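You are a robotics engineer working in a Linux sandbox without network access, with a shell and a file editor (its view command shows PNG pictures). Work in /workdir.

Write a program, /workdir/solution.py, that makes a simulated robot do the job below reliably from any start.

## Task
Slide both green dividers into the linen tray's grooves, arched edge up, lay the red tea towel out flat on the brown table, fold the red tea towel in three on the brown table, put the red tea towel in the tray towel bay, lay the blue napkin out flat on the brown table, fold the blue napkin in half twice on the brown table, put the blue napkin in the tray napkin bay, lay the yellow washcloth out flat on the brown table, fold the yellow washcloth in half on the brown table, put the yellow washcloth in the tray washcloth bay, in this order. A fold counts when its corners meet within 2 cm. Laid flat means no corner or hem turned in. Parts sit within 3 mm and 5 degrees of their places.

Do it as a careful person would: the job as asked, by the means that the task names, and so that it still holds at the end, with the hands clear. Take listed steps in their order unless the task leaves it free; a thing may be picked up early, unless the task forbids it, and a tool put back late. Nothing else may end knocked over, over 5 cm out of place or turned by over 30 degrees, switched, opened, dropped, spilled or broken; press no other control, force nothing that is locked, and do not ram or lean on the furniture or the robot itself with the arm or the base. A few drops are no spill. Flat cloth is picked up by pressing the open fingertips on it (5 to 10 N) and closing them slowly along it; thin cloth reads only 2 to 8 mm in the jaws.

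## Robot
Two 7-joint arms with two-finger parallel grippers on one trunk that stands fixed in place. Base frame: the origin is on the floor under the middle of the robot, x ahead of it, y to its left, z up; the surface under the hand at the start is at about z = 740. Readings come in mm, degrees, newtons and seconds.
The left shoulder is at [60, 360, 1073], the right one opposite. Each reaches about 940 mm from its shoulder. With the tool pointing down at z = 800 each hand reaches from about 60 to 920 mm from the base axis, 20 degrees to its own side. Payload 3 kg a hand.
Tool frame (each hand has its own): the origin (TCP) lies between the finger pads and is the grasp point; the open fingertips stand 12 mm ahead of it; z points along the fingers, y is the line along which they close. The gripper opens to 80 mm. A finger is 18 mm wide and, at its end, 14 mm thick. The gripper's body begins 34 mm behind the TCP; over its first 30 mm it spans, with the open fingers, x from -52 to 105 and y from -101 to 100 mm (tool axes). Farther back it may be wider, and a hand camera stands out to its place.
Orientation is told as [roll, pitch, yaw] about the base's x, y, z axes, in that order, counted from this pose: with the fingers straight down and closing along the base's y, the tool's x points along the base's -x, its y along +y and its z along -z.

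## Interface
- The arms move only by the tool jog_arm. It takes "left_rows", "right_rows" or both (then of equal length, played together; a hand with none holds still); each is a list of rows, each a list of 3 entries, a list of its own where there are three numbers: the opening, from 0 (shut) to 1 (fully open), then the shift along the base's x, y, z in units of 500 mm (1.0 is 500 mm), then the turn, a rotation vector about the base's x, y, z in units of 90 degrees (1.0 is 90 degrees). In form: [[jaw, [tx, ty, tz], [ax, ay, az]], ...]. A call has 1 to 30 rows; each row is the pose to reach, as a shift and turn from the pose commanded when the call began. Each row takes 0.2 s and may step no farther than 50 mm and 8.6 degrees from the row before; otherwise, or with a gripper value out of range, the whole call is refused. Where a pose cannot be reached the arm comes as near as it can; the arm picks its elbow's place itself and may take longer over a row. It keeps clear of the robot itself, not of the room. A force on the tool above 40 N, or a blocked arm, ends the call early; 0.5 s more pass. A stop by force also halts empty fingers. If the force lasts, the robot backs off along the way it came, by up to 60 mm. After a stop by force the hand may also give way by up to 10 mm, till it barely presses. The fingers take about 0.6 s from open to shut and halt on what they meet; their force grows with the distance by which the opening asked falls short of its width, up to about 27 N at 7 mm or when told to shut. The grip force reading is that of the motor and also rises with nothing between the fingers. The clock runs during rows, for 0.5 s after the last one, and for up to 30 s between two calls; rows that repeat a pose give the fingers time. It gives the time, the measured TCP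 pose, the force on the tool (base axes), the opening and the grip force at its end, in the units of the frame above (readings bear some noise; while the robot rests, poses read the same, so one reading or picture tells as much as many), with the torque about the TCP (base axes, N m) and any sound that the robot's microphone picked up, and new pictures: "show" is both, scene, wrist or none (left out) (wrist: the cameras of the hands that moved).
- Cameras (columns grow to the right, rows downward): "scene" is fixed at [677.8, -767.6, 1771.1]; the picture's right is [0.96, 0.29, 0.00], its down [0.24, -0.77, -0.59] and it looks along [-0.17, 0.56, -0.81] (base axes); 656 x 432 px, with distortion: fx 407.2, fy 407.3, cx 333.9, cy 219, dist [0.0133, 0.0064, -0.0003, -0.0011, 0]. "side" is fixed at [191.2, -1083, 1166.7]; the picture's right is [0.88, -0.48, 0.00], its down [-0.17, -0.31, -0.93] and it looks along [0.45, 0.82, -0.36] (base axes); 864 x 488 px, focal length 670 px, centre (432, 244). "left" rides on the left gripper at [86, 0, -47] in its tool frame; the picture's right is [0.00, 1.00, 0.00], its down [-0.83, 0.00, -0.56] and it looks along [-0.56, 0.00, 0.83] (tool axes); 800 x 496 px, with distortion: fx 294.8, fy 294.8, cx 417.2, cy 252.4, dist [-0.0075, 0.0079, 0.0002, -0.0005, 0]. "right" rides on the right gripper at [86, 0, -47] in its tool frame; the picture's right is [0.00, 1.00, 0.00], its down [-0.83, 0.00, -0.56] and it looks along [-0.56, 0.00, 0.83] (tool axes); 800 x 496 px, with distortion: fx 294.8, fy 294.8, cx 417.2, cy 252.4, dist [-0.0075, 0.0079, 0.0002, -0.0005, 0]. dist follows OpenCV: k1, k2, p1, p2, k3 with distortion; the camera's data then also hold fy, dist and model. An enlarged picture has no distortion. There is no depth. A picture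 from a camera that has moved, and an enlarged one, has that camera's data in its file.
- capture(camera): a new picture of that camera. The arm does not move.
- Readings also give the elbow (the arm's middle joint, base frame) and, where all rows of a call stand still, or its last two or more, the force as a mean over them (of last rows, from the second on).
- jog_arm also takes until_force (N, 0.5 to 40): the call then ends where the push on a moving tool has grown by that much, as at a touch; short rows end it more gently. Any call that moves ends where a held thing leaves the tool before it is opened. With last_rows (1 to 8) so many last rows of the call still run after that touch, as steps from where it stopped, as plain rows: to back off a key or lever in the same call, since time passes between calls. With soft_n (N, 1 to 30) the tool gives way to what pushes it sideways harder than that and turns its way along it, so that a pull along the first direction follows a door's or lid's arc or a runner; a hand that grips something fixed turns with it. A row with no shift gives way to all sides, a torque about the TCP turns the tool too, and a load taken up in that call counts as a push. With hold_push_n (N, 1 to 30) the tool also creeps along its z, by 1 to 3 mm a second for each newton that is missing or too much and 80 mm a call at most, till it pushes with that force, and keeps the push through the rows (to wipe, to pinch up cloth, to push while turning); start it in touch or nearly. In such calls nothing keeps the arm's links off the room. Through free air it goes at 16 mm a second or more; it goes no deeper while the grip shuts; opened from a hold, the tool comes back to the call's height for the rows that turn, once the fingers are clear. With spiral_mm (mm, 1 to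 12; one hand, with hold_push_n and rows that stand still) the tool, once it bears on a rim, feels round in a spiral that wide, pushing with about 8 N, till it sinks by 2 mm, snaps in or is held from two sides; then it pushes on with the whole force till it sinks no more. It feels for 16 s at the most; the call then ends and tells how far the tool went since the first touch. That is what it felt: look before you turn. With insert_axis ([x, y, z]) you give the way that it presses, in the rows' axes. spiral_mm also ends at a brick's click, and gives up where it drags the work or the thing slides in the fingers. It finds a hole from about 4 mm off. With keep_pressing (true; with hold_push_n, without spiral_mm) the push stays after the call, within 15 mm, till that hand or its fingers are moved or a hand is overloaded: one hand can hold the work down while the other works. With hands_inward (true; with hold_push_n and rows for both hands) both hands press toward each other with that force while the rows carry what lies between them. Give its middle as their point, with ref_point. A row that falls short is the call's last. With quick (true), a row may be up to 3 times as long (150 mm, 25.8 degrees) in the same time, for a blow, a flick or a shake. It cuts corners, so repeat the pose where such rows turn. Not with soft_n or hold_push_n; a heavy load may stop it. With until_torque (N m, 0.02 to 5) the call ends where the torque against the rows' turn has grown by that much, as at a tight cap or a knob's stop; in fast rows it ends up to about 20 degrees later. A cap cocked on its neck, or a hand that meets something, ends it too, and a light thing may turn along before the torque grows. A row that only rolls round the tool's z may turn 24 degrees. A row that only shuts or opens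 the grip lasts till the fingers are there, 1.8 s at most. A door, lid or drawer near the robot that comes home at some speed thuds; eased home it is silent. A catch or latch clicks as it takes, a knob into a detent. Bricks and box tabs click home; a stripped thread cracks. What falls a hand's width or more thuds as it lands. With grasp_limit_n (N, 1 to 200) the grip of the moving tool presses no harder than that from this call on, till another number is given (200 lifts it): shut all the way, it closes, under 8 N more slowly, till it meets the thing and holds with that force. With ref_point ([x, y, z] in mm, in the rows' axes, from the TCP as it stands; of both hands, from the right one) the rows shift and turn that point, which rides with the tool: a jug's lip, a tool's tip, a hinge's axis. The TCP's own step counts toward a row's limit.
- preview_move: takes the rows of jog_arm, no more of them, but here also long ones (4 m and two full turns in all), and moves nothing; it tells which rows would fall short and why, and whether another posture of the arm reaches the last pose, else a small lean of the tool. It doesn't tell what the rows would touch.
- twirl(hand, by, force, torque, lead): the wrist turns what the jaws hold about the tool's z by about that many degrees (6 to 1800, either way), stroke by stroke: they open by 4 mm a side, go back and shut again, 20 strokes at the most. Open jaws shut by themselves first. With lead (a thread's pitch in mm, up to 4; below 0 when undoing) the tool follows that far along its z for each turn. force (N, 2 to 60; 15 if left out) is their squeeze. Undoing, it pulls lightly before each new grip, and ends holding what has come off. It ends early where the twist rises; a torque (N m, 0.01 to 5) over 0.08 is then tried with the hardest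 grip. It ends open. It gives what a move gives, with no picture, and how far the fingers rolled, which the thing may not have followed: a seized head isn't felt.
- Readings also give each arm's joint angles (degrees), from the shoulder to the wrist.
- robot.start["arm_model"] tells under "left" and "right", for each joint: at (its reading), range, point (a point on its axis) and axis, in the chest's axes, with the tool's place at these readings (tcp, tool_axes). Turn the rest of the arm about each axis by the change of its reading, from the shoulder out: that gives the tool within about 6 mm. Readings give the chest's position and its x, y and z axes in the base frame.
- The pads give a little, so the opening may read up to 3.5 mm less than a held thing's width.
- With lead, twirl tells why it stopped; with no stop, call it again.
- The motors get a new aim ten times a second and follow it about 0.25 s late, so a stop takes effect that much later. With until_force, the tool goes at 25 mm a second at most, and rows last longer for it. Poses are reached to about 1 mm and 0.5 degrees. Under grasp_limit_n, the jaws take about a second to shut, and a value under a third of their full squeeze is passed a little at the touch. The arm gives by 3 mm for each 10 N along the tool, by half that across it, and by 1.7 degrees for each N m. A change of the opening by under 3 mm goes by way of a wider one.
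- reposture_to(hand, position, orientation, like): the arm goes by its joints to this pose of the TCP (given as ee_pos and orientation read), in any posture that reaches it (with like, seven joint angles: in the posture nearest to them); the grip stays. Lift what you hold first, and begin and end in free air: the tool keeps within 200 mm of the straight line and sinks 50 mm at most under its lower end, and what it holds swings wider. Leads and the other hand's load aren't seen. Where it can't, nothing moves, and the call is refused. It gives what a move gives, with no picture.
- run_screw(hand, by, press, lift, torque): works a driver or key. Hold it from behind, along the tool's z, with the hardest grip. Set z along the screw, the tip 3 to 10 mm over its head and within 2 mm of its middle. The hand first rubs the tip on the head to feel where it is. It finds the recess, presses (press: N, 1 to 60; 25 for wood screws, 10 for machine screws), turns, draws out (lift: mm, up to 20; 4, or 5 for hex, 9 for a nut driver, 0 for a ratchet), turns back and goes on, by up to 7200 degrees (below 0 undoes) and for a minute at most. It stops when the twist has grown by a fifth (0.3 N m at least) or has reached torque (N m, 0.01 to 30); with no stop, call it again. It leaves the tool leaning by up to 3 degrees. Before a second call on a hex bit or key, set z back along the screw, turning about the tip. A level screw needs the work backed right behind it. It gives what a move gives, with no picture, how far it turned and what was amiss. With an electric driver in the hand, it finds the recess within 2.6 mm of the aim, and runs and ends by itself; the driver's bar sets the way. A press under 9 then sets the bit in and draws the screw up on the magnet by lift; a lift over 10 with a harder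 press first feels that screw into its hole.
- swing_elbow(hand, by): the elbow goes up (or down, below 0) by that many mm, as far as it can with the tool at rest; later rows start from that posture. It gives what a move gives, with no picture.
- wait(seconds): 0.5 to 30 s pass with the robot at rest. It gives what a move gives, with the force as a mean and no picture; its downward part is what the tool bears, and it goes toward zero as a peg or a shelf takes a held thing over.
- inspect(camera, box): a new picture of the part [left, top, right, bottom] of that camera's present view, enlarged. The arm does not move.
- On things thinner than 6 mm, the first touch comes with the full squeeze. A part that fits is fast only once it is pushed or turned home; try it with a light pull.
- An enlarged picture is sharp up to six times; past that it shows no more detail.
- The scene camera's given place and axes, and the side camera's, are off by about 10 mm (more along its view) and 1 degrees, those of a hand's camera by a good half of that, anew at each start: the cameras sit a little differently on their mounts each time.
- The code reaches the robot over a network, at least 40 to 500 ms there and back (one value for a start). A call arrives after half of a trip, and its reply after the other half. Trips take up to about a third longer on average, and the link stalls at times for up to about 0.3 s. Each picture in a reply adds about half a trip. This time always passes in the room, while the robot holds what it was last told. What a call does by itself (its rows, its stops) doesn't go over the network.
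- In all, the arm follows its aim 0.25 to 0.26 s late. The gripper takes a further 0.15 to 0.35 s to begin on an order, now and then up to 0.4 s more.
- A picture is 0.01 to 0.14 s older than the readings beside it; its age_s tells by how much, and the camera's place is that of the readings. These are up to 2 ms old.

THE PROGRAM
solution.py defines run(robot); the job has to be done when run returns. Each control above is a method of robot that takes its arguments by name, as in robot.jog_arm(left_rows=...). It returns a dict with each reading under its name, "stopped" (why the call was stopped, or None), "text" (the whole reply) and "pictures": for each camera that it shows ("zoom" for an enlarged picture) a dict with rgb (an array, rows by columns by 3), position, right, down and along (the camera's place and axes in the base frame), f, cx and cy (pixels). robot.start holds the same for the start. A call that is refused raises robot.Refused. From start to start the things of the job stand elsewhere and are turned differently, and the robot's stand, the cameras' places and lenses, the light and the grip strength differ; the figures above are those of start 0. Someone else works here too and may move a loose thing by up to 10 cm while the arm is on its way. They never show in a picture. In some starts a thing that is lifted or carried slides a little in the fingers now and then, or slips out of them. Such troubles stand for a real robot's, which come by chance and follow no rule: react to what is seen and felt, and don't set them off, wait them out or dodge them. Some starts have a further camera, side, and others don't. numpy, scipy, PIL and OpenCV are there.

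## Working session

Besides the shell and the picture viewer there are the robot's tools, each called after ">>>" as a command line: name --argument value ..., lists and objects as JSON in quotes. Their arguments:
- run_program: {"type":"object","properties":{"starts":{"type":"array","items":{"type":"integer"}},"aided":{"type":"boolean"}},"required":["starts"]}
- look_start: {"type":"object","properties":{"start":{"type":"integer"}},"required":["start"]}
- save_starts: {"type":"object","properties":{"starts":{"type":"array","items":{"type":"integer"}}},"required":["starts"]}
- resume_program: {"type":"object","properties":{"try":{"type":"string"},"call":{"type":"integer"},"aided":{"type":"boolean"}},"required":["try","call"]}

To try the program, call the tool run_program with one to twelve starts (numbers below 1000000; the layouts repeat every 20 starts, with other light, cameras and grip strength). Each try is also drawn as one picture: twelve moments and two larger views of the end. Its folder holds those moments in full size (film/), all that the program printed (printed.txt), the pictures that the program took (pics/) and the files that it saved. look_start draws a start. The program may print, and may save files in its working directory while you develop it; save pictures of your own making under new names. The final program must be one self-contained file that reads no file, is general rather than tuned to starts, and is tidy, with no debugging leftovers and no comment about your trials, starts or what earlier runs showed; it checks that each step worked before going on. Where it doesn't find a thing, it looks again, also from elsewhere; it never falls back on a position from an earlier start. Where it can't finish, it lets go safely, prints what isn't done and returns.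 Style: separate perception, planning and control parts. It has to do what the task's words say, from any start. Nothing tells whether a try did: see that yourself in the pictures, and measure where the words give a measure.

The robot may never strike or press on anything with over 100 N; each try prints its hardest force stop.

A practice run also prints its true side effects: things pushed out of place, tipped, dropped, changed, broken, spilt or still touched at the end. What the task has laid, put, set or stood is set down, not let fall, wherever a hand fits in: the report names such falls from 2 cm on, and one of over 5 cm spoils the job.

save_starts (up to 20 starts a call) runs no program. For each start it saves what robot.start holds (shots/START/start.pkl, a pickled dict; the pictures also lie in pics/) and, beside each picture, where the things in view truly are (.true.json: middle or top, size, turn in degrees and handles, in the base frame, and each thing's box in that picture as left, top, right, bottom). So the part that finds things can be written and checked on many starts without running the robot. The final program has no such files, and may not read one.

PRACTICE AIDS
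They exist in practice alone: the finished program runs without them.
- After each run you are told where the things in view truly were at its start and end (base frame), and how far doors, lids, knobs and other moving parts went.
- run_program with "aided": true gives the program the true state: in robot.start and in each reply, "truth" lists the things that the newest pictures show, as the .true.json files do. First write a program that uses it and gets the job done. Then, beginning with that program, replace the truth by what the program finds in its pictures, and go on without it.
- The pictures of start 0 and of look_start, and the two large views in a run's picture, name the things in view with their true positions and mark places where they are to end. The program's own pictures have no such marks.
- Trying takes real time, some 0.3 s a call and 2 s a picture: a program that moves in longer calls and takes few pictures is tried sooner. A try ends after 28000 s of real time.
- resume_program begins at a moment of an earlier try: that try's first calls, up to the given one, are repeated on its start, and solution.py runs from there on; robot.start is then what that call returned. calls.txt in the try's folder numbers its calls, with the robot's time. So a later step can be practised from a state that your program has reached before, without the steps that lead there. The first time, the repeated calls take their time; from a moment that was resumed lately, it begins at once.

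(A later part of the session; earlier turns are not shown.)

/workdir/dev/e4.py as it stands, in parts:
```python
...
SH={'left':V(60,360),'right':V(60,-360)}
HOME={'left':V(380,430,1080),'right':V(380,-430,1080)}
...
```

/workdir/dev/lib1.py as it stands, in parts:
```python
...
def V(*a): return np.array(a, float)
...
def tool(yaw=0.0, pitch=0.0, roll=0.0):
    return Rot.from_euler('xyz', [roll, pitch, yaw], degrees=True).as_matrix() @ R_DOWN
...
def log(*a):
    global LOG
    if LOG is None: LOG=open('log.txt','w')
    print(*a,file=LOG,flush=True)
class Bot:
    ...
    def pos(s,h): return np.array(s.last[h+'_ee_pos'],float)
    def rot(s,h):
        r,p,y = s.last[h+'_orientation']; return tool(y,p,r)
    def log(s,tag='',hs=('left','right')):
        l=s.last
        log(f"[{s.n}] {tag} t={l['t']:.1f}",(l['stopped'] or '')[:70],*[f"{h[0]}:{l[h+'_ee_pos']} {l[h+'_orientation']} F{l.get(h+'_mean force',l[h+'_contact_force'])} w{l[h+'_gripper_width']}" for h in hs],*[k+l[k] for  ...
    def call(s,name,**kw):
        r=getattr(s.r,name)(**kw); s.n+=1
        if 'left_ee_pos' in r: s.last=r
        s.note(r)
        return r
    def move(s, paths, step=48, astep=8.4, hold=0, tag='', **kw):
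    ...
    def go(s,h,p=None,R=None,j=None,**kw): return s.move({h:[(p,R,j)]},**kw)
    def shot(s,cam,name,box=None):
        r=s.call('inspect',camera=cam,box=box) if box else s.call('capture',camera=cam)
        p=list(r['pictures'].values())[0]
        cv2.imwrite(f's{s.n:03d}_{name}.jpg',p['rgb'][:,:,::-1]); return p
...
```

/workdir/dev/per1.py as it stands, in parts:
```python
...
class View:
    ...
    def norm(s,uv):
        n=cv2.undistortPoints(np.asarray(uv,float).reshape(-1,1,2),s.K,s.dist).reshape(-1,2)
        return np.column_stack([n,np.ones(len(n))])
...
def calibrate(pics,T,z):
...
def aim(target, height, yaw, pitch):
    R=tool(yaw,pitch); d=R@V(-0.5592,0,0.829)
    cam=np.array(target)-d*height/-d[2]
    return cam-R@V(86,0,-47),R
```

View /workdir/v/a.png

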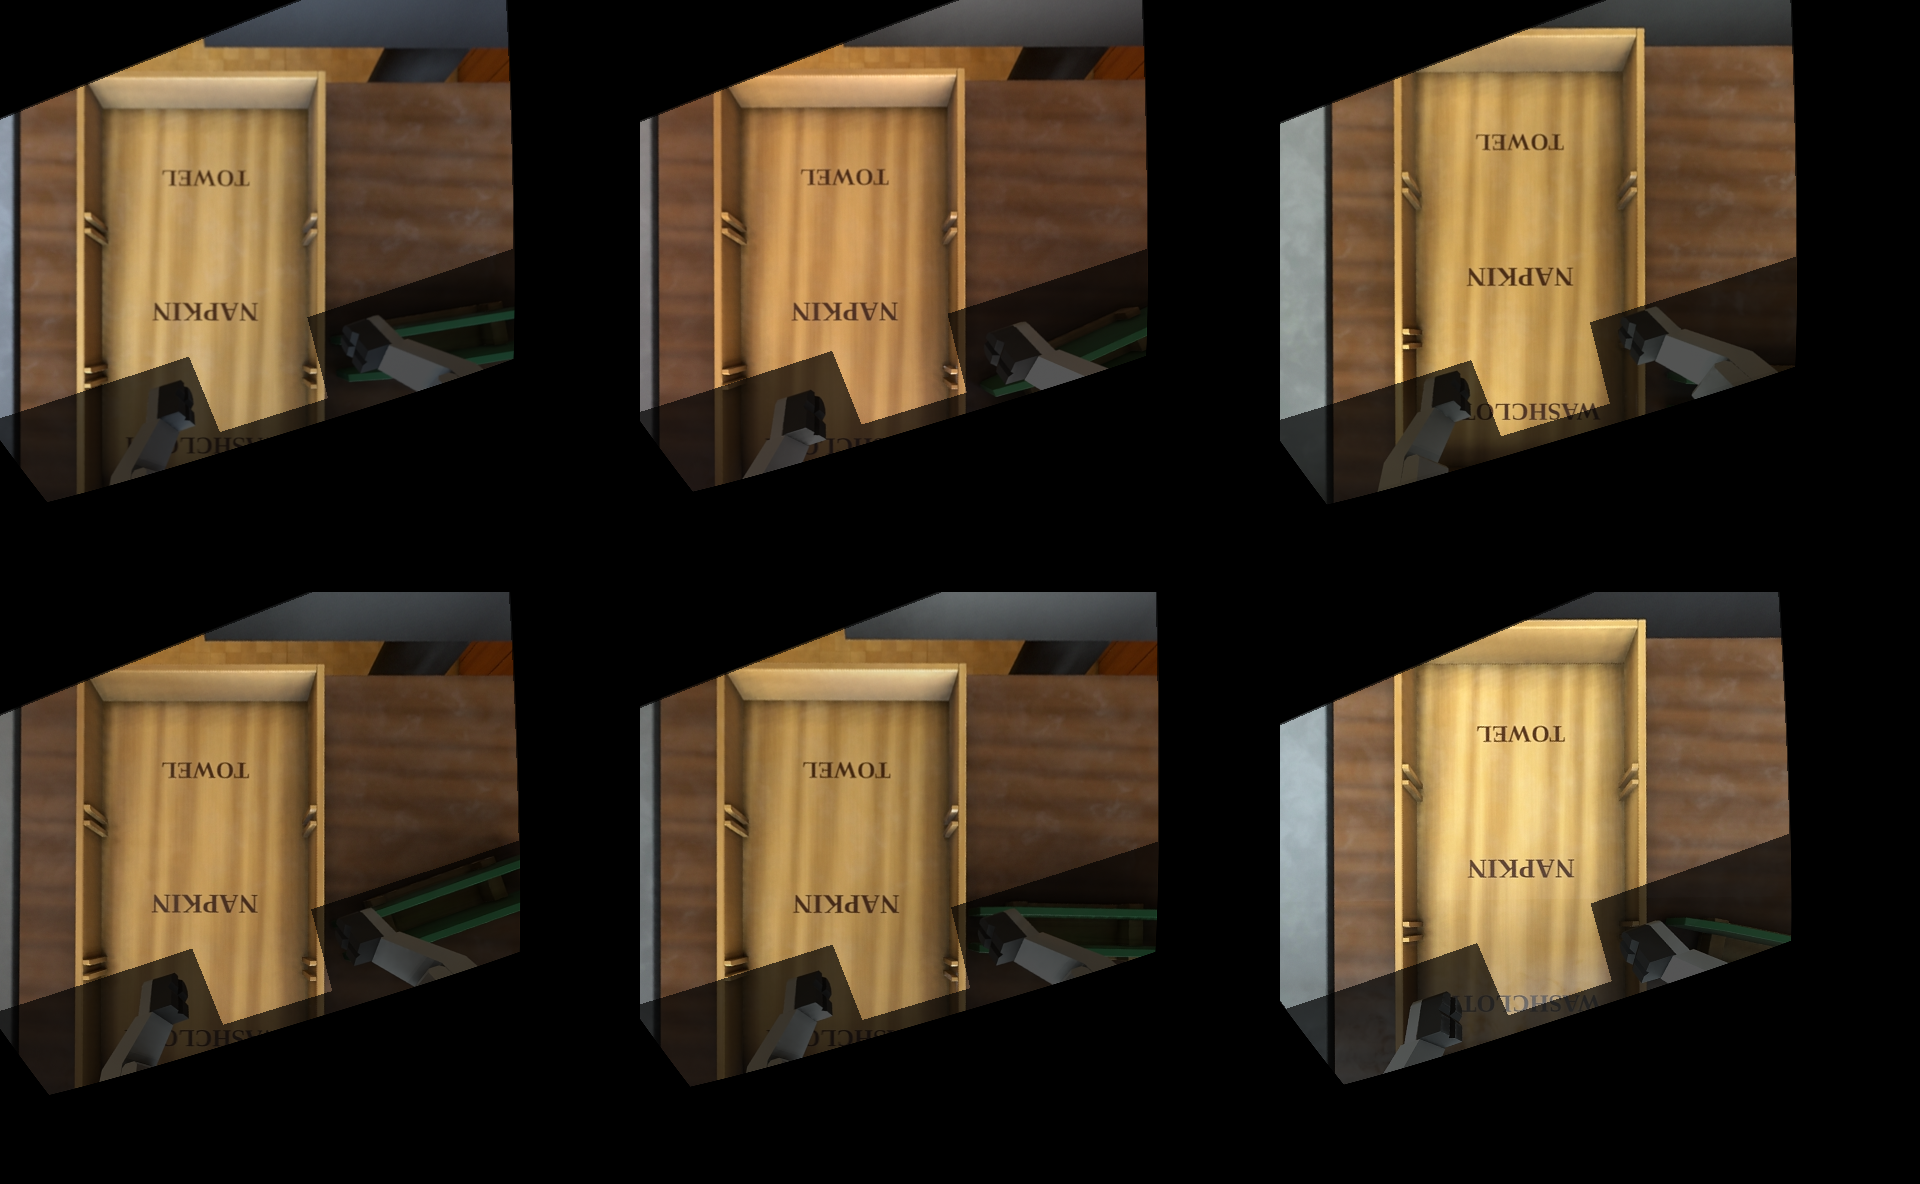

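```bash
cd /workdir && python3 - <<'E'
import json,glob,pickle,numpy as np
for s in range(20):
    T={}
    for f in glob.glob(f'shots/{s}/pics/*true.json'):
        for t in json.load(open(f))['things']: T[t['name'],tuple(t.get('centre',t.get('top')))]=t
    st=pickle.load(open(f'shots/{s}/start.pkl','rb'))
    D=[t for (n,_),t in T.items() if n=='tray divider']
    print(s,[(t['centre'][:2],t['yaw'],int(np.hypot(t['centre'][0]-60,t['centre'][1]+360)),int(np.hypot(t['centre'][0]-60,t['centre'][1]-360))) for t in D],[t['centre'][:2] for (n,_),t in T.items() if n=='linen tray'],st['chest position'] if 'chest position' in st else '',list(st['pictures']))
print(st.keys()); print(st['arm_model']['right'])
E
grep -n -i "preview" dev/*.py | head
```

```text
0 [([779.0, -143.0], 1.0, 751, 877), ([827.0, -142.0], 1.0, 797, 916)] [[625.0, -480.0]] [-0.1, 0.1, 1072.9] ['scene', 'right', 'left', 'side']
1 [([652.0, -155.0], 9.0, 626, 784), ([699.0, -147.0], 9.0, 673, 815)] [[625.0, -480.0]] [0.1, -0.1, 1073.0] ['scene', 'right', 'left', 'side']
2 [([682.0, -152.0], 24.0, 655, 805), ([726.0, -133.0], 24.0, 703, 828)] [[625.0, -480.0]] [-0.1, -0.0, 1073.0] ['scene', 'right', 'left', 'side']
3 [([644.0, -118.0], 0.0, 632, 754), ([692.0, -118.0], 0.0, 676, 792)] [[625.0, -480.0]] [0.0, -0.1, 1072.9] ['scene', 'right', 'left', 'side']
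4 [([728.0, -74.0], -1.0, 726, 796), ([776.0, -75.0], -1.0, 770, 837)] [[575.0, -430.0]] [0.1, 0.1, 1072.9] ['scene', 'right', 'left', 'side']
5 [([786.0, -131.0], 2.0, 761, 876), ([834.0, -129.0], 2.0, 807, 915)] [[625.0, -480.0]] [-0.1, -0.1, 1073.0] ['scene', 'right', 'left', 'side']
6 [([775.0, -142.0], 16.0, 747, 873), ([821.0, -129.0], 16.0, 795, 904)] [[625.0, -480.0]] [0.0, -0.2, 1073.0] ['scene', 'right', 'left', 'side']
7 [([790.0, -138.0], 7.0, 763, 883), ([838.0, -132.0], 7.0, 810, 920)] [[625.0, -480.0]] [0.2, 0.1, 1073.0] ['scene', 'right', 'left', 'side']
8 [([615.0, -160.0], 20.0, 589, 760), ([661.0, -144.0], 20.0, 638, 784)] [[625.0, -480.0]] [0.0, -0.1, 1073.0] ['scene', 'right', 'left', 'side']
9 [([700.0, -126.0], -20.0, 681, 803), ([745.0, -143.0], -20.0, 718, 849)] [] [-0.0, -0.0, 1073.1] ['scene', 'right', 'left', 'side']
10 [([765.0, -152.0], -9.0, 735, 871), ([812.0, -159.0], -9.0, 778, 913)] [[625.0, -480.0]] [-0.1, 0.0, 1073.1] ['scene', 'right', 'left', 'side']
11 [([762.0, -142.0], 16.0, 735, 863), ([808.0, -129.0], 16.0, 782, 893)] [[625.0, -480.0]] [-0.2, 0.1, 1072.9] ['scene', 'right', 'left', 'side']
12 [([650.0, -158.0], -1.0, 623, 785), ([698.0, -159.0], -1.0, 668, 822)] [[625.0, -480.0]] [-0.1, -0.2, 1073.1] ['scene', 'right', 'left', 'side']
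13 [([690.0, -80.0], -11.0, 689, 768), ([737.0, -89.0], -11.0, 729, 812)] [[575.0, -430.0]] [0.2, -0.1, 1073.0] ['scene', 'right', 'left', 'side']
14 [([715.0, -87.0], 13.0, 709, 792), ([761.0, -76.0], 13.0, 756, 825)] [[575.0, -430.0]] [-0.2, 0.0, 1073.0] ['scene', 'right', 'left', 'side']
15 [([719.0, -132.0], -6.0, 697, 822), ([767.0, -137.0], -6.0, 741, 864)] [[625.0, -480.0]] [-0.2, -0.3, 1073.1] ['scene', 'right', 'left', 'side']
16 [([715.0, -157.0], 27.0, 685, 834), ([758.0, -136.0], 27.0, 733, 856)] [[625.0, -480.0]] [-0.0, 0.0, 1072.9] ['scene', 'right', 'left', 'side']
17 [([763.0, -152.0], -6.0, 733, 869), ([811.0, -157.0], -6.0, 777, 911)] [[625.0, -480.0]] [-0.0, 0.0, 1072.8] ['scene', 'right', 'left', 'side']
18 [([683.0, -117.0], -26.0, 668, 784), ([726.0, -138.0], -26.0, 702, 831)] [[625.0, -480.0]] [0.1, 0.0, 1073.0] ['scene', 'right', 'left', 'side']
19 [([715.0, -118.0], -26.0, 698, 810), ([758.0, -139.0], -26.0, 732, 858)] [[625.0, -480.0]] [-0.2, -0.0, 1073.2] ['scene', 'right', 'left', 'side']
dict_keys(['stopped', 'text', 't', 'left_ee_pos', 'left_orientation', 'left_contact_force', 'left_ft_torque', 'left_gripper_width', 'left_finger_force', 'left_joint angles', 'left_elbow', 'right_ee_pos', 'right_orientation', 'right_contact_force', 'right_ft_torque', 'right_gripper_width', 'right_finger_force', 'right_joint angles', 'right_elbow', 'chest position', 'chest axes', 'pictures', 'arm_model'])
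{'at': [11.55, -11.33, 6.71, 137.77, 1.63, 53.49, 17.13], 'range': [[-164.0, 164.0], [-99.0, 99.0], [-164.0, 164.0], [6.0, 174.0], [-164.0, 164.0], [-33.0, 179.0], [-209.0, 119.0]], 'point': [[60.0, -360.0, 0.0], [60.0, -360.0, 0.0], [-0.8, -372.4, 309.8], [76.0, -346.9, 325.9], [417.1, -239.1, 163.8], [417.1, -239.1, 163.8], [501.2, -213.1, 56.8]], 'axis': [[0.0, 0.0, 1.0], [-0.2003, 0.9797, 0.0], [-0.1924, -0.0393, 0.9805], [-0.3112, 0.9501, -0.023], [0.768, 0.2372, -0.5949], [-0.2951, 0.9555, -0.0001], [0.0001, 0.0, -1.0]], 'slides': [False, False, False, False, False, False, False], 'tcp': [501.2, -213.1, -43.2], 'tool_axes': [[-1.0, -0.0005, -0.0001], [-0.0005, 1.0, 0.0], [0.0001, 0.0, -1.0]]}
```

```bash
cd /workdir && cat > dev/e6.py <<'E'
def wrist_gap(h,p,R):
    z=R[:,2]; d=np.array(p)-207*z-V(*SH[h],1073); a=d@z
    return math.hypot(a,math.sqrt(d@d-a*a)-88)
class D(X):
    def settle(s,h,p,R,tol=0.4,n=4):
        for k in range(n):
            e=p-s.pos(h); E=R@s.rot(h).T; ea=np.degrees(Rot.from_matrix(E).magnitude())
            log('   err',np.round(e,1),round(ea,2))
            if np.linalg.norm(e)<tol and ea<0.2: break
            s.go(h,s.aim[h][0]+e,E@s.aim[h][1],hold=1,tag='settle')
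    def down(s,h,xy,height,yaw,name,box,pitch=32):
        p,R=aim(V(*xy,785),height,yaw,pitch); s.go(h,p,R,1,hold=2,tag='down')
        pic=s.call('inspect',camera=h,box=box)['pictures']['zoom']
        pickle.dump((pic,s.mount[h],xy,yaw,s.truth),open(f'{name}.pkl','wb'))
def run(robot):
    s=D(robot); s.truth=robot.start['truth']; s.shot('scene','s'); h='right'
    s.off=np.array(s.T['brown table']['top'][:2])-V(655,-60); P={'left':[],'right':[]}
    TL=V(540,250,740); TR=V(600,-400,740)
    for (hh,yaw,pitch) in [(330,-45,30),(330,-35,0),(330,35,0),(330,45,30),(450,0,25)]:
        pl,Rl=aim(TL,hh,-yaw,pitch); pr,Rr=aim(TR,hh,yaw,pitch)
        r=s.move({'left':[(pl,Rl,1)],'right':[(pr,Rr,1)]},hold=2,show='wrist',tag='cal')
        for k in P: P[k].append(r['pictures'][k])
    s.mount={'left':calibrate(P['left'],TL,745),'right':calibrate(P['right'],TR,745)}
    pickle.dump((P,s.mount,s.truth),open('survey.pkl','wb'))
    s.move({'left':[(HOME['left'],tool(),1)],'right':[(V(600,-250,950),tool(90),1)]})
    if round(robot.start['left_ee_pos'][0]*10)%4==0:
      for x in (800,815,825,835,845,855):
        p=V(x,-132,788); R=tool(90); b=s.aim[h]
        r=s.call('preview_move',right_rows=[[1,((p-b[0])/500).tolist(),(Rot.from_matrix(R@b[1].T).as_rotvec()/(np.pi/2)).tolist()]])
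        log(x,round(wrist_gap(h,p,R)),{k:v for k,v in r.items() if k!='truth'})
    tray=np.array([t for t in s.truth if t['name']=='linen tray'][0]['centre'] if any(t['name']=='linen tray' for t in s.truth) else (625,-480,0))[:2]
    Ds=sorted([t for t in s.truth if t['name']=='tray divider'],key=lambda t:t['centre'][0])
    for k,(t,gx) in enumerate(zip(Ds,(98,-98))):
        g=tray+V(gx,0); c=np.array(t['centre'][:2]); yaw=t['yaw']
        s.down(h,g,260,180,f'groove{k}',[207,122,627,382])
        s.down(h,c,260,180+yaw,f'div{k}',[207,122,627,382])
        u=V(-math.sin(math.radians(yaw)),math.cos(math.radians(yaw)),0); n=V(u[1],-u[0],0)
        for off,tilt,lean in [(0,0,0),(20,5,0),(30,10,0),(40,14,0),(40,14,2),(45,15,3)]:
            p=V(*c,786)-u*off; R=Rot.from_rotvec(n*math.radians(tilt)-u*math.radians(lean)).as_matrix()@tool(90+yaw)
            if wrist_gap(h,p,R)<708: break
        log('GRASP',off,tilt,lean,wrist_gap(h,p,R))
        s.go(h,p+V(0,0,50),R,0.36,hold=1,tag='over'); s.settle(h,p+V(0,0,50),R)
        s.go(h,s.aim[h][0]+V(0,0,-50),step=25,hold=1,tag='at'); s.settle(h,p,R,n=2)
        s.go(h,j=0,hold=2,tag='shut'); s.shot(h,f'grip{k}')
        F=np.column_stack([n,u,V(0,0,1)]); R0=s.rot(h)
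        if lean: F=Rot.from_rotvec(-u*math.radians(lean)).as_matrix()@F
        relp=F.T@(s.pos(h)-V(*c,745)); relp[0]=0; relR=F.T@R0
        s.go(h,s.aim[h][0]+V(0,0,70),step=20,hold=2,tag='lift'); log('  T',s.last['right_ft_torque']); s.shot(h,f'held{k}')
        def pose(dy,z,tilt):
            G=Rot.from_euler('x',tilt,degrees=True).as_matrix(); return V(g[0],g[1]+dy,z)+G@relp,G@relR
        s.go(h,*pose(2,815,2),hold=1,tag='carry'); s.go(h,*pose(2,796,2),hold=1,tag='hover'); s.settle(h,*pose(2,796,2)); s.shot(h,f'hover{k}')
        e=s.aim[h][0]-pose(2,796,2)[0]; E=s.aim[h][1]@pose(2,796,2)[1].T
        def cmd(*a): p,R=pose(*a); return (p+e,E@R,None)
        s.move({h:[cmd(2,787.5,2)]},step=4,until_force=5,hold=1,tag='toe'); log('  T',s.last['right_ft_torque'])
        s.move({h:[cmd(-0.5,787.5,2)]},step=4,hold=1,tag='butt'); log('  T',s.last['right_ft_torque'])
        s.move({h:[cmd(-0.5,779,0)]},step=3,until_force=6,hold=1,tag='heel'); log('  T',s.last['right_ft_torque'])
        s.move({h:[cmd(0,752,0)]},step=5,until_force=8,hold=1,tag='slide'); log('  T',s.last['right_ft_torque'])
        s.move({h:[cmd(0,745,0)]},step=1.5,until_force=6,hold=1,tag='seat'); log('  T',s.last['right_ft_torque'],'bottom',s.pos(h)[2]-relp[2])
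        s.go(h,j=0.4,hold=1,tag='open'); s.go(h,s.aim[h][0]+V(0,0,90),tag='up')
    s.down(h,tray,330,180,'final',[137,15,697,362])
E
cat dev/lib1.py dev/per1.py dev/e4.py dev/e6.py > solution.py
```

```text
(no output)
```

>>> run_program --starts '[0,2,4,5,7,8,9,10,13,16,18,6]' --aided true

```text
start 0: the program ran to its end; ended at 101 s after 69 calls; force stops 0; side effects: none; picture: runs/007_start0/film.png
truly, at the start (base frame, mm): tray divider middle [779.0, -143.0, 771.0], turned 1.0 degrees; tray divider middle [827.0, -142.0, 771.0], turned 1.0 degrees; red tea towel middle [449.0, 341.0, 761.0]; brown table top [655.0, -60.0, 740.0], turned 90.0 degrees; tray towel bay top [434.0, -480.0, 748.0], turned 90.0 degrees; blue napkin middle [675.0, 374.0, 756.0]; tray napkin bay top [625.0, -480.0, 748.0], turned 90.0 degrees; yellow washcloth middle [716.0, 123.0, 758.0]; tray washcloth bay top [817.0, -480.0, 748.0], turned 90.0 degrees; slotted rest middle [803.0, -142.0, 750.0], turned -89.0 degrees; linen tray middle [625.0, -480.0, 762.0], turned 0.0 degrees
truly, at the end (base frame, mm): tray divider middle [721.0, -480.0, 774.0], turned 0.0 degrees; tray divider middle [526.0, -480.0, 792.0], turned 0.0 degrees; red tea towel middle [449.0, 341.0, 761.0]; brown table top [655.0, -60.0, 740.0], turned 90.0 degrees; tray towel bay top [433.0, -480.0, 748.0], turned 90.0 degrees; blue napkin middle [675.0, 374.0, 756.0]; tray napkin bay top [624.0, -480.0, 748.0], turned 90.0 degrees; yellow washcloth middle [716.0, 123.0, 758.0]; tray washcloth bay top [816.0, -480.0, 748.0], turned 90.0 degrees; linen tray middle [624.0, -480.0, 762.0], turned 0.0 degrees

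start 2: the program ran to its end; ended at 98 s after 69 calls; force stops 0; side effects: none; picture: runs/007_start2/film.png
truly, at the start (base frame, mm): tray divider middle [682.0, -152.0, 771.0], turned 24.0 degrees; tray divider middle [726.0, -133.0, 771.0], turned 24.0 degrees; red tea towel middle [449.0, 341.0, 761.0]; brown table top [655.0, -60.0, 740.0], turned 90.0 degrees; tray towel bay top [434.0, -480.0, 748.0], turned 90.0 degrees; blue napkin middle [675.0, 374.0, 756.0]; tray napkin bay top [625.0, -480.0, 748.0], turned 90.0 degrees; yellow washcloth middle [716.0, 123.0, 758.0]; tray washcloth bay top [817.0, -480.0, 748.0], turned 90.0 degrees; slotted rest middle [704.0, -142.0, 750.0], turned -66.0 degrees; linen tray middle [625.0, -480.0, 762.0], turned 0.0 degrees
truly, at the end (base frame, mm): tray divider middle [722.0, -480.0, 774.0], turned 0.0 degrees; tray divider middle [528.0, -479.0, 774.0], turned 0.0 degrees; red tea towel middle [449.0, 341.0, 761.0]; brown table top [655.0, -60.0, 740.0], turned 90.0 degrees; tray towel bay top [434.0, -480.0, 748.0], turned 90.0 degrees; blue napkin middle [675.0, 374.0, 756.0]; tray napkin bay top [625.0, -480.0, 748.0], turned 90.0 degrees; yellow washcloth middle [716.0, 123.0, 758.0]; tray washcloth bay top [817.0, -480.0, 748.0], turned 90.0 degrees; linen tray middle [625.0, -480.0, 762.0], turned 0.0 degrees

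start 4: the program ran to its end; ended at 122 s after 75 calls; force stops 0; side effects: none; picture: runs/007_start4/film.png
truly, at the start (base frame, mm): tray divider middle [728.0, -74.0, 771.0], turned -1.0 degrees; tray divider middle [776.0, -75.0, 771.0], turned -1.0 degrees; red tea towel middle [399.0, 390.0, 761.0]; brown table top [605.0, -10.0, 740.0], turned 90.0 degrees; tray towel bay top [384.0, -430.0, 748.0], turned 90.0 degrees; blue napkin middle [625.0, 424.0, 756.0]; tray napkin bay top [575.0, -430.0, 748.0], turned 90.0 degrees; yellow washcloth middle [666.0, 172.0, 758.0]; tray washcloth bay top [767.0, -430.0, 748.0], turned 90.0 degrees; linen tray middle [575.0, -430.0, 762.0], turned 0.0 degrees; slotted rest middle [752.0, -75.0, 750.0], turned -91.0 degrees
truly, at the end (base frame, mm): tray divider middle [673.0, -429.0, 774.0], turned 0.0 degrees; tray divider middle [476.0, -430.0, 774.0], turned 0.0 degrees; red tea towel middle [399.0, 390.0, 761.0]; brown table top [605.0, -10.0, 740.0], turned 90.0 degrees; tray towel bay top [383.0, -430.0, 748.0], turned 90.0 degrees; blue napkin middle [625.0, 424.0, 756.0]; tray napkin bay top [575.0, -430.0, 748.0], turned 90.0 degrees; yellow washcloth middle [666.0, 172.0, 758.0]; tray washcloth bay top [766.0, -430.0, 748.0], turned 90.0 degrees; linen tray middle [575.0, -430.0, 762.0], turned 0.0 degrees

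start 5: the program ran to its end; ended at 105 s after 69 calls; force stops 0; side effects: none; picture: runs/007_start5/film.png
truly, at the start (base frame, mm): tray divider middle [786.0, -131.0, 771.0], turned 2.0 degrees; tray divider middle [834.0, -129.0, 771.0], turned 2.0 degrees; red tea towel middle [449.0, 340.0, 761.0]; brown table top [655.0, -60.0, 740.0], turned 90.0 degrees; tray towel bay top [434.0, -480.0, 748.0], turned 90.0 degrees; blue napkin middle [675.0, 374.0, 756.0]; tray napkin bay top [625.0, -480.0, 748.0], turned 90.0 degrees; yellow washcloth middle [716.0, 122.0, 758.0]; tray washcloth bay top [817.0, -480.0, 748.0], turned 90.0 degrees; linen tray middle [625.0, -480.0, 762.0], turned 0.0 degrees; slotted rest middle [810.0, -130.0, 750.0], turned -88.0 degrees
truly, at the end (base frame, mm): tray divider middle [723.0, -479.0, 774.0], turned 0.0 degrees; tray divider middle [527.0, -480.0, 774.0], turned 0.0 degrees; red tea towel middle [449.0, 340.0, 761.0]; brown table top [655.0, -60.0, 740.0], turned 90.0 degrees; tray towel bay top [434.0, -480.0, 748.0], turned 90.0 degrees; blue napkin middle [675.0, 374.0, 756.0]; tray napkin bay top [625.0, -480.0, 748.0], turned 90.0 degrees; yellow washcloth middle [716.0, 122.0, 758.0]; tray washcloth bay top [817.0, -480.0, 748.0], turned 90.0 degrees; linen tray middle [625.0, -480.0, 762.0], turned 0.0 degrees

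start 7: the program ran to its end; ended at 102 s after 69 calls; force stops 0; side effects: none; picture: runs/007_start7/film.png
truly, at the start (base frame, mm): tray divider middle [790.0, -138.0, 771.0], turned 7.0 degrees; tray divider middle [838.0, -132.0, 771.0], turned 7.0 degrees; red tea towel middle [449.0, 341.0, 761.0]; brown table top [655.0, -60.0, 740.0], turned 90.0 degrees; tray towel bay top [434.0, -480.0, 748.0], turned 90.0 degrees; blue napkin middle [675.0, 374.0, 756.0]; tray napkin bay top [625.0, -480.0, 748.0], turned 90.0 degrees; yellow washcloth middle [716.0, 123.0, 758.0]; tray washcloth bay top [817.0, -480.0, 748.0], turned 90.0 degrees; linen tray middle [625.0, -480.0, 762.0], turned 0.0 degrees; slotted rest middle [814.0, -135.0, 750.0], turned -83.0 degrees
truly, at the end (base frame, mm): tray divider middle [723.0, -481.0, 774.0], turned 0.0 degrees; tray divider middle [527.0, -480.0, 774.0], turned 0.0 degrees; red tea towel middle [449.0, 341.0, 761.0]; brown table top [655.0, -60.0, 740.0], turned 90.0 degrees; tray towel bay top [434.0, -480.0, 748.0], turned 90.0 degrees; blue napkin middle [675.0, 374.0, 756.0]; tray napkin bay top [625.0, -480.0, 748.0], turned 90.0 degrees; yellow washcloth middle [716.0, 123.0, 758.0]; tray washcloth bay top [817.0, -480.0, 748.0], turned 90.0 degrees; linen tray middle [625.0, -480.0, 762.0], turned 0.0 degrees

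start 8: the program ran to its end; ended at 95 s after 69 calls; force stops 0; side effects: none; picture: runs/007_start8/film.png
truly, at the start (base frame, mm): tray divider middle [615.0, -160.0, 771.0], turned 20.0 degrees; tray divider middle [661.0, -144.0, 771.0], turned 20.0 degrees; red tea towel middle [449.0, 340.0, 761.0]; brown table top [655.0, -60.0, 740.0], turned 90.0 degrees; tray towel bay top [434.0, -480.0, 748.0], turned 90.0 degrees; blue napkin middle [675.0, 374.0, 756.0]; tray napkin bay top [625.0, -480.0, 748.0], turned 90.0 degrees; yellow washcloth middle [716.0, 122.0, 758.0]; tray washcloth bay top [817.0, -480.0, 748.0], turned 90.0 degrees; slotted rest middle [638.0, -152.0, 750.0], turned -70.0 degrees; linen tray middle [625.0, -480.0, 762.0], turned 0.0 degrees
truly, at the end (base frame, mm): tray divider middle [723.0, -479.0, 791.0], turned 0.0 degrees; tray divider middle [618.0, -158.0, 765.0], turned -152.0 degrees; red tea towel middle [449.0, 340.0, 761.0]; brown table top [655.0, -60.0, 740.0], turned 90.0 degrees; tray towel bay top [434.0, -479.0, 748.0], turned 90.0 degrees; blue napkin middle [675.0, 374.0, 756.0]; tray napkin bay top [625.0, -479.0, 748.0], turned 90.0 degrees; yellow washcloth middle [716.0, 122.0, 758.0]; tray washcloth bay top [817.0, -478.0, 748.0], turned 90.0 degrees; linen tray middle [625.0, -479.0, 762.0], turned 0.0 degrees; slotted rest middle [637.0, -152.0, 750.0], turned -70.0 degrees

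start 9: the program ran to its end; ended at 111 s after 69 calls; force stops 0; side effects: none; picture: runs/007_start9/film.png
truly, at the start (base frame, mm): tray divider middle [700.0, -126.0, 771.0], turned -20.0 degrees; tray divider middle [745.0, -143.0, 771.0], turned -20.0 degrees; red tea towel middle [449.0, 341.0, 761.0]; brown table top [655.0, -60.0, 740.0], turned 90.0 degrees; tray towel bay top [434.0, -480.0, 748.0], turned 90.0 degrees; blue napkin middle [675.0, 374.0, 756.0]; tray napkin bay top [625.0, -480.0, 748.0], turned 90.0 degrees; yellow washcloth middle [716.0, 123.0, 758.0]; tray washcloth bay top [817.0, -480.0, 748.0], turned 90.0 degrees; slotted rest middle [722.0, -135.0, 750.0], turned -110.0 degrees
truly, at the end (base frame, mm): tray divider middle [723.0, -481.0, 791.0], turned 0.0 degrees; tray divider middle [527.0, -481.0, 774.0], turned 0.0 degrees; red tea towel middle [449.0, 341.0, 761.0]; brown table top [655.0, -60.0, 740.0], turned 90.0 degrees; tray towel bay top [434.0, -481.0, 748.0], turned 90.0 degrees; blue napkin middle [675.0, 374.0, 756.0]; tray napkin bay top [625.0, -481.0, 748.0], turned 90.0 degrees; yellow washcloth middle [716.0, 123.0, 758.0]; tray washcloth bay top [817.0, -482.0, 748.0], turned 90.0 degrees; linen tray middle [625.0, -481.0, 762.0], turned 0.0 degrees

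start 10: the program ran to its end; ended at 104 s after 69 calls; force stops 0; side effects: none; picture: runs/007_start10/film.png
truly, at the start (base frame, mm): tray divider middle [765.0, -152.0, 771.0], turned -9.0 degrees; tray divider middle [812.0, -159.0, 771.0], turned -9.0 degrees; red tea towel middle [449.0, 340.0, 761.0]; brown table top [655.0, -60.0, 740.0], turned 90.0 degrees; tray towel bay top [434.0, -480.0, 748.0], turned 90.0 degrees; blue napkin middle [675.0, 374.0, 756.0]; tray napkin bay top [625.0, -480.0, 748.0], turned 90.0 degrees; yellow washcloth middle [716.0, 122.0, 758.0]; tray washcloth bay top [817.0, -480.0, 748.0], turned 90.0 degrees; linen tray middle [625.0, -480.0, 762.0], turned 0.0 degrees; slotted rest middle [789.0, -156.0, 750.0], turned -99.0 degrees
truly, at the end (base frame, mm): tray divider middle [724.0, -481.0, 774.0], turned 0.0 degrees; tray divider middle [528.0, -481.0, 774.0], turned 0.0 degrees; red tea towel middle [449.0, 340.0, 761.0]; brown table top [655.0, -60.0, 740.0], turned 90.0 degrees; tray towel bay top [434.0, -480.0, 748.0], turned 90.0 degrees; blue napkin middle [675.0, 374.0, 756.0]; tray napkin bay top [626.0, -480.0, 748.0], turned 90.0 degrees; yellow washcloth middle [716.0, 122.0, 758.0]; tray washcloth bay top [817.0, -480.0, 748.0], turned 90.0 degrees; linen tray middle [626.0, -480.0, 762.0], turned 0.0 degrees

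start 13: the program ran to its end; ended at 99 s after 69 calls; force stops 0; side effects: none; picture: runs/007_start13/film.png
truly, at the start (base frame, mm): tray divider middle [690.0, -80.0, 771.0], turned -11.0 degrees; tray divider middle [737.0, -89.0, 771.0], turned -11.0 degrees; red tea towel middle [399.0, 391.0, 761.0]; brown table top [605.0, -10.0, 740.0], turned 90.0 degrees; tray towel bay top [384.0, -430.0, 748.0], turned 90.0 degrees; blue napkin middle [625.0, 424.0, 756.0]; tray napkin bay top [575.0, -430.0, 748.0], turned 90.0 degrees; yellow washcloth middle [666.0, 173.0, 758.0]; tray washcloth bay top [767.0, -430.0, 748.0], turned 90.0 degrees; slotted rest middle [713.0, -85.0, 750.0], turned -101.0 degrees; linen tray middle [575.0, -430.0, 762.0], turned 0.0 degrees
truly, at the end (base frame, mm): tray divider middle [674.0, -430.0, 774.0], turned 0.0 degrees; tray divider middle [478.0, -430.0, 774.0], turned 0.0 degrees; red tea towel middle [399.0, 391.0, 761.0]; brown table top [605.0, -10.0, 740.0], turned 90.0 degrees; tray towel bay top [384.0, -430.0, 748.0], turned 90.0 degrees; blue napkin middle [625.0, 424.0, 756.0]; tray napkin bay top [575.0, -430.0, 748.0], turned 90.0 degrees; yellow washcloth middle [666.0, 173.0, 758.0]; tray washcloth bay top [767.0, -430.0, 748.0], turned 90.0 degrees; linen tray middle [575.0, -430.0, 762.0], turned 0.0 degrees

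start 16: the program ran to its end; ended at 113 s after 69 calls; force stops 0; side effects: none; picture: runs/007_start16/film.png
truly, at the start (base frame, mm): tray divider middle [715.0, -157.0, 771.0], turned 27.0 degrees; tray divider middle [758.0, -136.0, 771.0], turned 27.0 degrees; red tea towel middle [449.0, 340.0, 761.0]; brown table top [655.0, -60.0, 740.0], turned 90.0 degrees; tray towel bay top [434.0, -480.0, 748.0], turned 90.0 degrees; blue napkin middle [675.0, 374.0, 756.0]; tray napkin bay top [625.0, -480.0, 748.0], turned 90.0 degrees; yellow washcloth middle [716.0, 122.0, 758.0]; tray washcloth bay top [817.0, -480.0, 748.0], turned 90.0 degrees; slotted rest middle [736.0, -147.0, 750.0], turned -63.0 degrees; linen tray middle [625.0, -480.0, 762.0], turned 0.0 degrees
truly, at the end (base frame, mm): tray divider middle [724.0, -479.0, 774.0], turned 0.0 degrees; tray divider middle [527.0, -479.0, 774.0], turned 0.0 degrees; red tea towel middle [449.0, 340.0, 761.0]; brown table top [655.0, -60.0, 740.0], turned 90.0 degrees; tray towel bay top [434.0, -480.0, 748.0], turned 90.0 degrees; blue napkin middle [675.0, 374.0, 756.0]; tray napkin bay top [625.0, -480.0, 748.0], turned 90.0 degrees; yellow washcloth middle [716.0, 122.0, 758.0]; tray washcloth bay top [817.0, -480.0, 748.0], turned 90.0 degrees; linen tray middle [625.0, -480.0, 762.0], turned 0.0 degrees

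start 18: the program ran to its end; ended at 95 s after 65 calls; force stops 0; side effects: none; picture: runs/007_start18/film.png
truly, at the start (base frame, mm): tray divider middle [683.0, -117.0, 771.0], turned -26.0 degrees; tray divider middle [726.0, -138.0, 771.0], turned -26.0 degrees; red tea towel middle [449.0, 341.0, 761.0]; brown table top [655.0, -60.0, 740.0], turned 90.0 degrees; tray towel bay top [434.0, -480.0, 748.0], turned 90.0 degrees; blue napkin middle [675.0, 374.0, 756.0]; tray napkin bay top [625.0, -480.0, 748.0], turned 90.0 degrees; yellow washcloth middle [716.0, 123.0, 758.0]; tray washcloth bay top [817.0, -480.0, 748.0], turned 90.0 degrees; linen tray middle [625.0, -480.0, 762.0], turned 0.0 degrees; slotted rest middle [705.0, -128.0, 750.0], turned -116.0 degrees
truly, at the end (base frame, mm): tray divider middle [723.0, -481.0, 774.0], turned 0.0 degrees; tray divider middle [527.0, -480.0, 774.0], turned 0.0 degrees; red tea towel middle [449.0, 341.0, 761.0]; brown table top [655.0, -60.0, 740.0], turned 90.0 degrees; tray towel bay top [434.0, -480.0, 748.0], turned 90.0 degrees; blue napkin middle [675.0, 374.0, 756.0]; tray napkin bay top [625.0, -480.0, 748.0], turned 90.0 degrees; yellow washcloth middle [716.0, 123.0, 758.0]; tray washcloth bay top [817.0, -480.0, 748.0], turned 90.0 degrees; linen tray middle [625.0, -480.0, 762.0], turned 0.0 degrees

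start 6: the program ran to its end; ended at 100 s after 69 calls; force stops 0; side effects: none; picture: runs/007_start6/film.png
truly, at the start (base frame, mm): tray divider middle [775.0, -142.0, 771.0], turned 16.0 degrees; tray divider middle [821.0, -129.0, 771.0], turned 16.0 degrees; red tea towel middle [449.0, 341.0, 761.0]; brown table top [655.0, -60.0, 740.0], turned 90.0 degrees; tray towel bay top [434.0, -480.0, 748.0], turned 90.0 degrees; blue napkin middle [675.0, 374.0, 756.0]; tray napkin bay top [625.0, -480.0, 748.0], turned 90.0 degrees; yellow washcloth middle [716.0, 123.0, 758.0]; tray washcloth bay top [817.0, -480.0, 748.0], turned 90.0 degrees; slotted rest middle [798.0, -136.0, 750.0], turned -74.0 degrees; linen tray middle [625.0, -480.0, 762.0], turned 0.0 degrees
truly, at the end (base frame, mm): tray divider middle [723.0, -481.0, 774.0], turned 0.0 degrees; tray divider middle [527.0, -480.0, 774.0], turned 0.0 degrees; red tea towel middle [449.0, 341.0, 761.0]; brown table top [655.0, -60.0, 740.0], turned 90.0 degrees; tray towel bay top [434.0, -480.0, 748.0], turned 90.0 degrees; blue napkin middle [675.0, 374.0, 756.0]; tray napkin bay top [625.0, -480.0, 748.0], turned 90.0 degrees; yellow washcloth middle [716.0, 123.0, 758.0]; tray washcloth bay top [817.0, -480.0, 748.0], turned 90.0 degrees; linen tray middle [625.0, -480.0, 762.0], turned 0.0 degrees
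```

```bash
cd /workdir; sed -n 6,200p runs/007_start0/log.txt | cut -c1-260 | sed -E 's/the force on the tool/F/' | head -90
```

```text
[7]  t=19.3  l:[378.7, 427.6, 1080.2] [-0.1, 0.2, -0.1] F[-1.4, 0.1, -0.1] w79.8 r:[600.0, -247.9, 952.4] [0.1, 0.1, 90.2] F[-0.7, -0.3, -0.2] w80.0
[8] down t=22.7  r:[684.3, -480.4, 959.8] [0.2, 31.8, -180.0] F[0.58, 0.55, 0.26] w80.0
[10] down t=25.6  r:[738.9, -144.8, 959.0] [-0.1, 31.9, -179.2] F[-0.3, 0.7, -0.15] w80.0
GRASP 0 0 0 667.8414920076019
[12] over t=29.0  r:[779.9, -142.7, 836.5] [0.2, 0.0, 91.2] F[0.0, 0.4, 0.7] w28.9
   err [-0.9 -0.3 -0.5] 0.28
[13] settle t=30.0  r:[778.6, -143.5, 836.1] [-0.4, -0.2, 90.7] F[0.4, 0.5, -0.4] w28.9
   err [ 0.4  0.5 -0.1] 0.54
[14] settle t=31.0  r:[778.8, -143.8, 834.9] [0.1, 0.0, 91.3] F[0.2, 1.1, -0.3] w28.9
   err [0.2 0.8 1.1] 0.32
[15] settle t=32.0  r:[778.2, -142.5, 837.1] [0.1, -0.1, 90.7] F[0.3, -0.8, -1.2] w28.9
   err [ 0.8 -0.5 -1.1] 0.33
[16] settle t=33.1  r:[779.4, -143.1, 836.0] [0.0, 0.4, 91.3] F[0.4, -0.3, 0.6] w28.9
[17] at t=34.3  r:[780.3, -145.8, 784.1] [0.0, 0.4, 91.2] F[0.6, 0.3, -0.4] w28.9
   err [-1.3  2.8  1.9] 0.45
[18] settle t=35.3  r:[778.4, -142.0, 786.6] [0.1, -0.1, 90.7] F[0.2, -0.1, 0.1] w28.9
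   err [ 0.6 -1.  -0.6] 0.33
[19] settle t=36.3  r:[779.1, -142.2, 786.5] [0.1, 0.0, 91.2] F[0.3, 0.0, -0.5] w28.9
[20] shut t=38.0  r:[779.2, -142.2, 786.6] [0.1, 0.0, 91.2] F[0.0, 0.15, 0.16] w9.8
[22] lift t=40.0  r:[778.7, -140.8, 854.2] [0.1, 0.0, 91.2] F[0.11, -0.28, -0.5] w9.8
  T [0.0, 0.0, -0.03]
[24] carry t=42.8  r:[724.5, -482.0, 856.0] [0.1, -1.7, 90.1] F[0.7, 0.7, -0.5] w9.8
[25] hover t=43.8  r:[724.4, -480.9, 837.0] [0.1, -1.7, 90.1] F[-0.8, -0.7, -1.3] w9.8
   err [-1.4  2.2  0.6] 0.32
[26] settle t=44.8  r:[723.4, -477.6, 837.6] [0.3, -2.2, 90.1] F[-1.0, 0.3, 0.0] w9.8
   err [-0.4 -1.1  0. ] 0.3
[27] settle t=45.8  r:[722.6, -478.4, 837.3] [-0.1, -2.3, 90.5] F[0.3, 0.1, -1.6] w9.8
   err [ 0.4 -0.3  0.3] 0.46
[28] settle t=46.8  r:[722.8, -478.0, 838.1] [0.2, -1.7, 90.0] F[-0.9, -0.1, -0.8] w9.8
   err [ 0.2 -0.7 -0.5] 0.37
[29] settle t=47.9  r:[722.8, -479.2, 837.3] [0.0, -2.0, 90.3] F[0.0, -0.6, -0.9] w9.8
[31] toe t=49.5  r:[722.1, -479.0, 829.9] [0.0, -2.0, 90.3] F[0.2, 0.0, -0.3] w9.8
  T [0.01, -0.05, -0.01]
[32] butt t=50.5  r:[722.5, -480.8, 829.5] [0.0, -2.0, 90.3] F[0.0, -0.4, -1.0] w9.8
  T [-0.01, 0.01, 0.03]
[33] heel t=51.9  r:[722.5, -478.9, 820.9] [-0.2, -0.4, 90.1] F[0.3, -0.1, 0.0] w9.8
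  T [0.02, -0.05, -0.16]
[34] slide t=54.0  r:[721.9, -479.7, 793.4] [-0.2, -0.4, 90.2] F[3.2, 0.2, 0.0] w9.8
  T [0.16, -0.07, -0.09]
[35] seat t=55.8  r:[721.4, -479.3, 789.7] [-0.1, -0.1, 90.2] F[0.0, 0.8, 4.1] w9.8
  T [-0.03, 0.01, -0.12] bottom 748.1
[36] open t=58.0  r:[721.3, -479.4, 789.7] [-0.1, -0.1, 90.2] F[0.09, 0.06, 0.07] w31.7
[37] up t=59.1  r:[722.3, -478.9, 876.3] [-0.1, -0.1, 90.2] F[-0.2, 0.2, -0.1] w31.7
[38] down t=62.5  r:[490.3, -479.1, 960.9] [0.0, 32.1, 179.8] F[-0.51, -0.02, 0.2] w79.9
[40] down t=66.0  r:[790.1, -142.4, 957.5] [-0.2, 31.9, -178.9] F[0.45, 1.0, 0.13] w79.9
GRASP 20 5 0 705.317609235888
[42] over t=69.4  r:[828.4, -161.1, 836.0] [0.1, -4.7, 91.2] F[0.4, 0.5, -0.1] w28.8
   err [-1.1 -0.9  0. ] 0.38
[43] settle t=70.4  r:[827.0, -162.2, 835.8] [-0.2, -5.4, 90.8] F[0.2, -0.2, 0.5] w28.8
   err [0.3 0.2 0.2] 0.5
[44] settle t=71.5  r:[826.5, -163.0, 835.7] [0.0, -4.9, 91.1] F[1.2, -0.6, -0.2] w28.8
   err [0.8 1.  0.3] 0.14
[45] settle t=72.5  r:[827.5, -162.5, 835.8] [0.0, -4.9, 91.1] F[-0.9, -0.4, -0.2] w28.8
   err [-0.2  0.5  0.2] 0.14
[46] settle t=73.5  r:[827.3, -161.7, 837.2] [0.0, -4.9, 91.1] F[0.0, 0.1, -0.2] w28.8
[47] at t=74.7  r:[827.1, -162.5, 788.3] [0.0, -4.9, 91.1] F[0.2, -0.5, 0.3] w28.8
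   err [ 0.2  0.5 -2.3] 0.14
[48] settle t=75.8  r:[826.5, -160.3, 785.8] [0.1, -5.2, 90.7] F[0.9, 0.9, -0.2] w28.8
   err [ 0.8 -1.7  0.2] 0.37
[49] settle t=76.8  r:[828.1, -162.5, 785.5] [0.1, -5.2, 90.7] F[-0.2, -0.1, -0.4] w28.8
[50] shut t=78.4  r:[828.2, -162.9, 785.5] [0.0, -4.9, 91.1] F[-0.09, -0.18, -0.07] w9.6
[52] lift t=80.4  r:[827.7, -163.1, 854.6] [0.0, -4.9, 91.1] F[-0.35, 0.04, -0.49] w9.6
  T [-0.06, 0.01, -0.03]
[54] carry t=83.6  r:[524.3, -503.0, 855.0] [-0.1, -6.7, 90.1] F[-0.8, -0.4, -1.0] w9.6
[55] hover t=84.6  r:[524.5, -502.8, 835.8] [-0.2, -6.7, 90.1] F[-0.4, -0.4, -0.8] w9.6
   err [ 2.5  2.5 -0.1] 0.28
[56] settle t=85.7  r:[527.2, -500.0, 836.6] [0.0, -7.2, 90.1] F[-0.7, 1.0, -0.9] w9.6
   err [-0.2 -0.3 -0.9] 0.3
[57] settle t=86.7  r:[528.1, -499.4, 834.6] [0.2, -6.8, 90.1] F[-0.5, -0.6, -1.4] w9.6
   err [-1.1 -0.9  1.1] 0.23
[58] settle t=87.7  r:[527.0, -499.9, 835.4] [0.2, -6.8, 90.0] F[-0.3, -0.4, -0.7] w9.6
   err [ 0.  -0.4  0.3] 0.24
[59] settle t=88.7  r:[528.2, -499.7, 836.1] [-0.3, -6.9, 90.1] F[-0.2, -0.1, -0.4] w9.6
[61] toe t=90.3  r:[528.2, -500.5, 827.8] [-0.2, -6.7, 89.9] F[-1.3, -1.0, 0.1] w9.6
  T [-0.1, 0.03, -0.11]
[62] butt t=91.3  r:[528.6, -502.4, 827.9] [-0.1, -6.8, 89.8] F[-0.9, 0.0, -0.2] w9.6
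  T [-0.1, 0.08, -0.21]
[63] heel t=92.7 stopped in row 4 (right hand): F changed by as muc r:[528.2, -502.2, 824.6] [-0.2, -5.4, 89.9] F[-1.0, 0.7, 0.6] w9.6
  T [0.11, 0.05, -0.07]
[64] slide t=93.8 stopped in row 2 (right hand): F changed by as muc r:[528.0, -502.1, 824.5] [-0.2, -5.4, 89.9] F[0.1, 0.5, -1.0] w9.6
  T [-0.09, -0.02, 0.0]
[65] seat t=95.0 stopped in row 3 (right hand): F changed by as muc r:[527.9, -502.0, 824.5] [-0.2, -5.4, 89.9] F[-1.3, -0.7, -0.1] w9.6
  T [-0.04, -0.01, -0.12] bottom 784.0
[66] open t=96.4  r:[529.2, -501.6, 824.3] [-0.2, -5.4, 89.9] F[-0.37, -0.09, 0.27] w31.7
[67] up t=97.4  r:[529.4, -501.1, 914.0] [-0.2, -5.4, 89.9] F[0.2, 1.2, -0.2] w31.7
[68] down t=100.8  r:[588.9, -479.7, 1029.0] [0.0, 32.2, -179.7] F[0.06, -0.13, 0.48] w79.9
```

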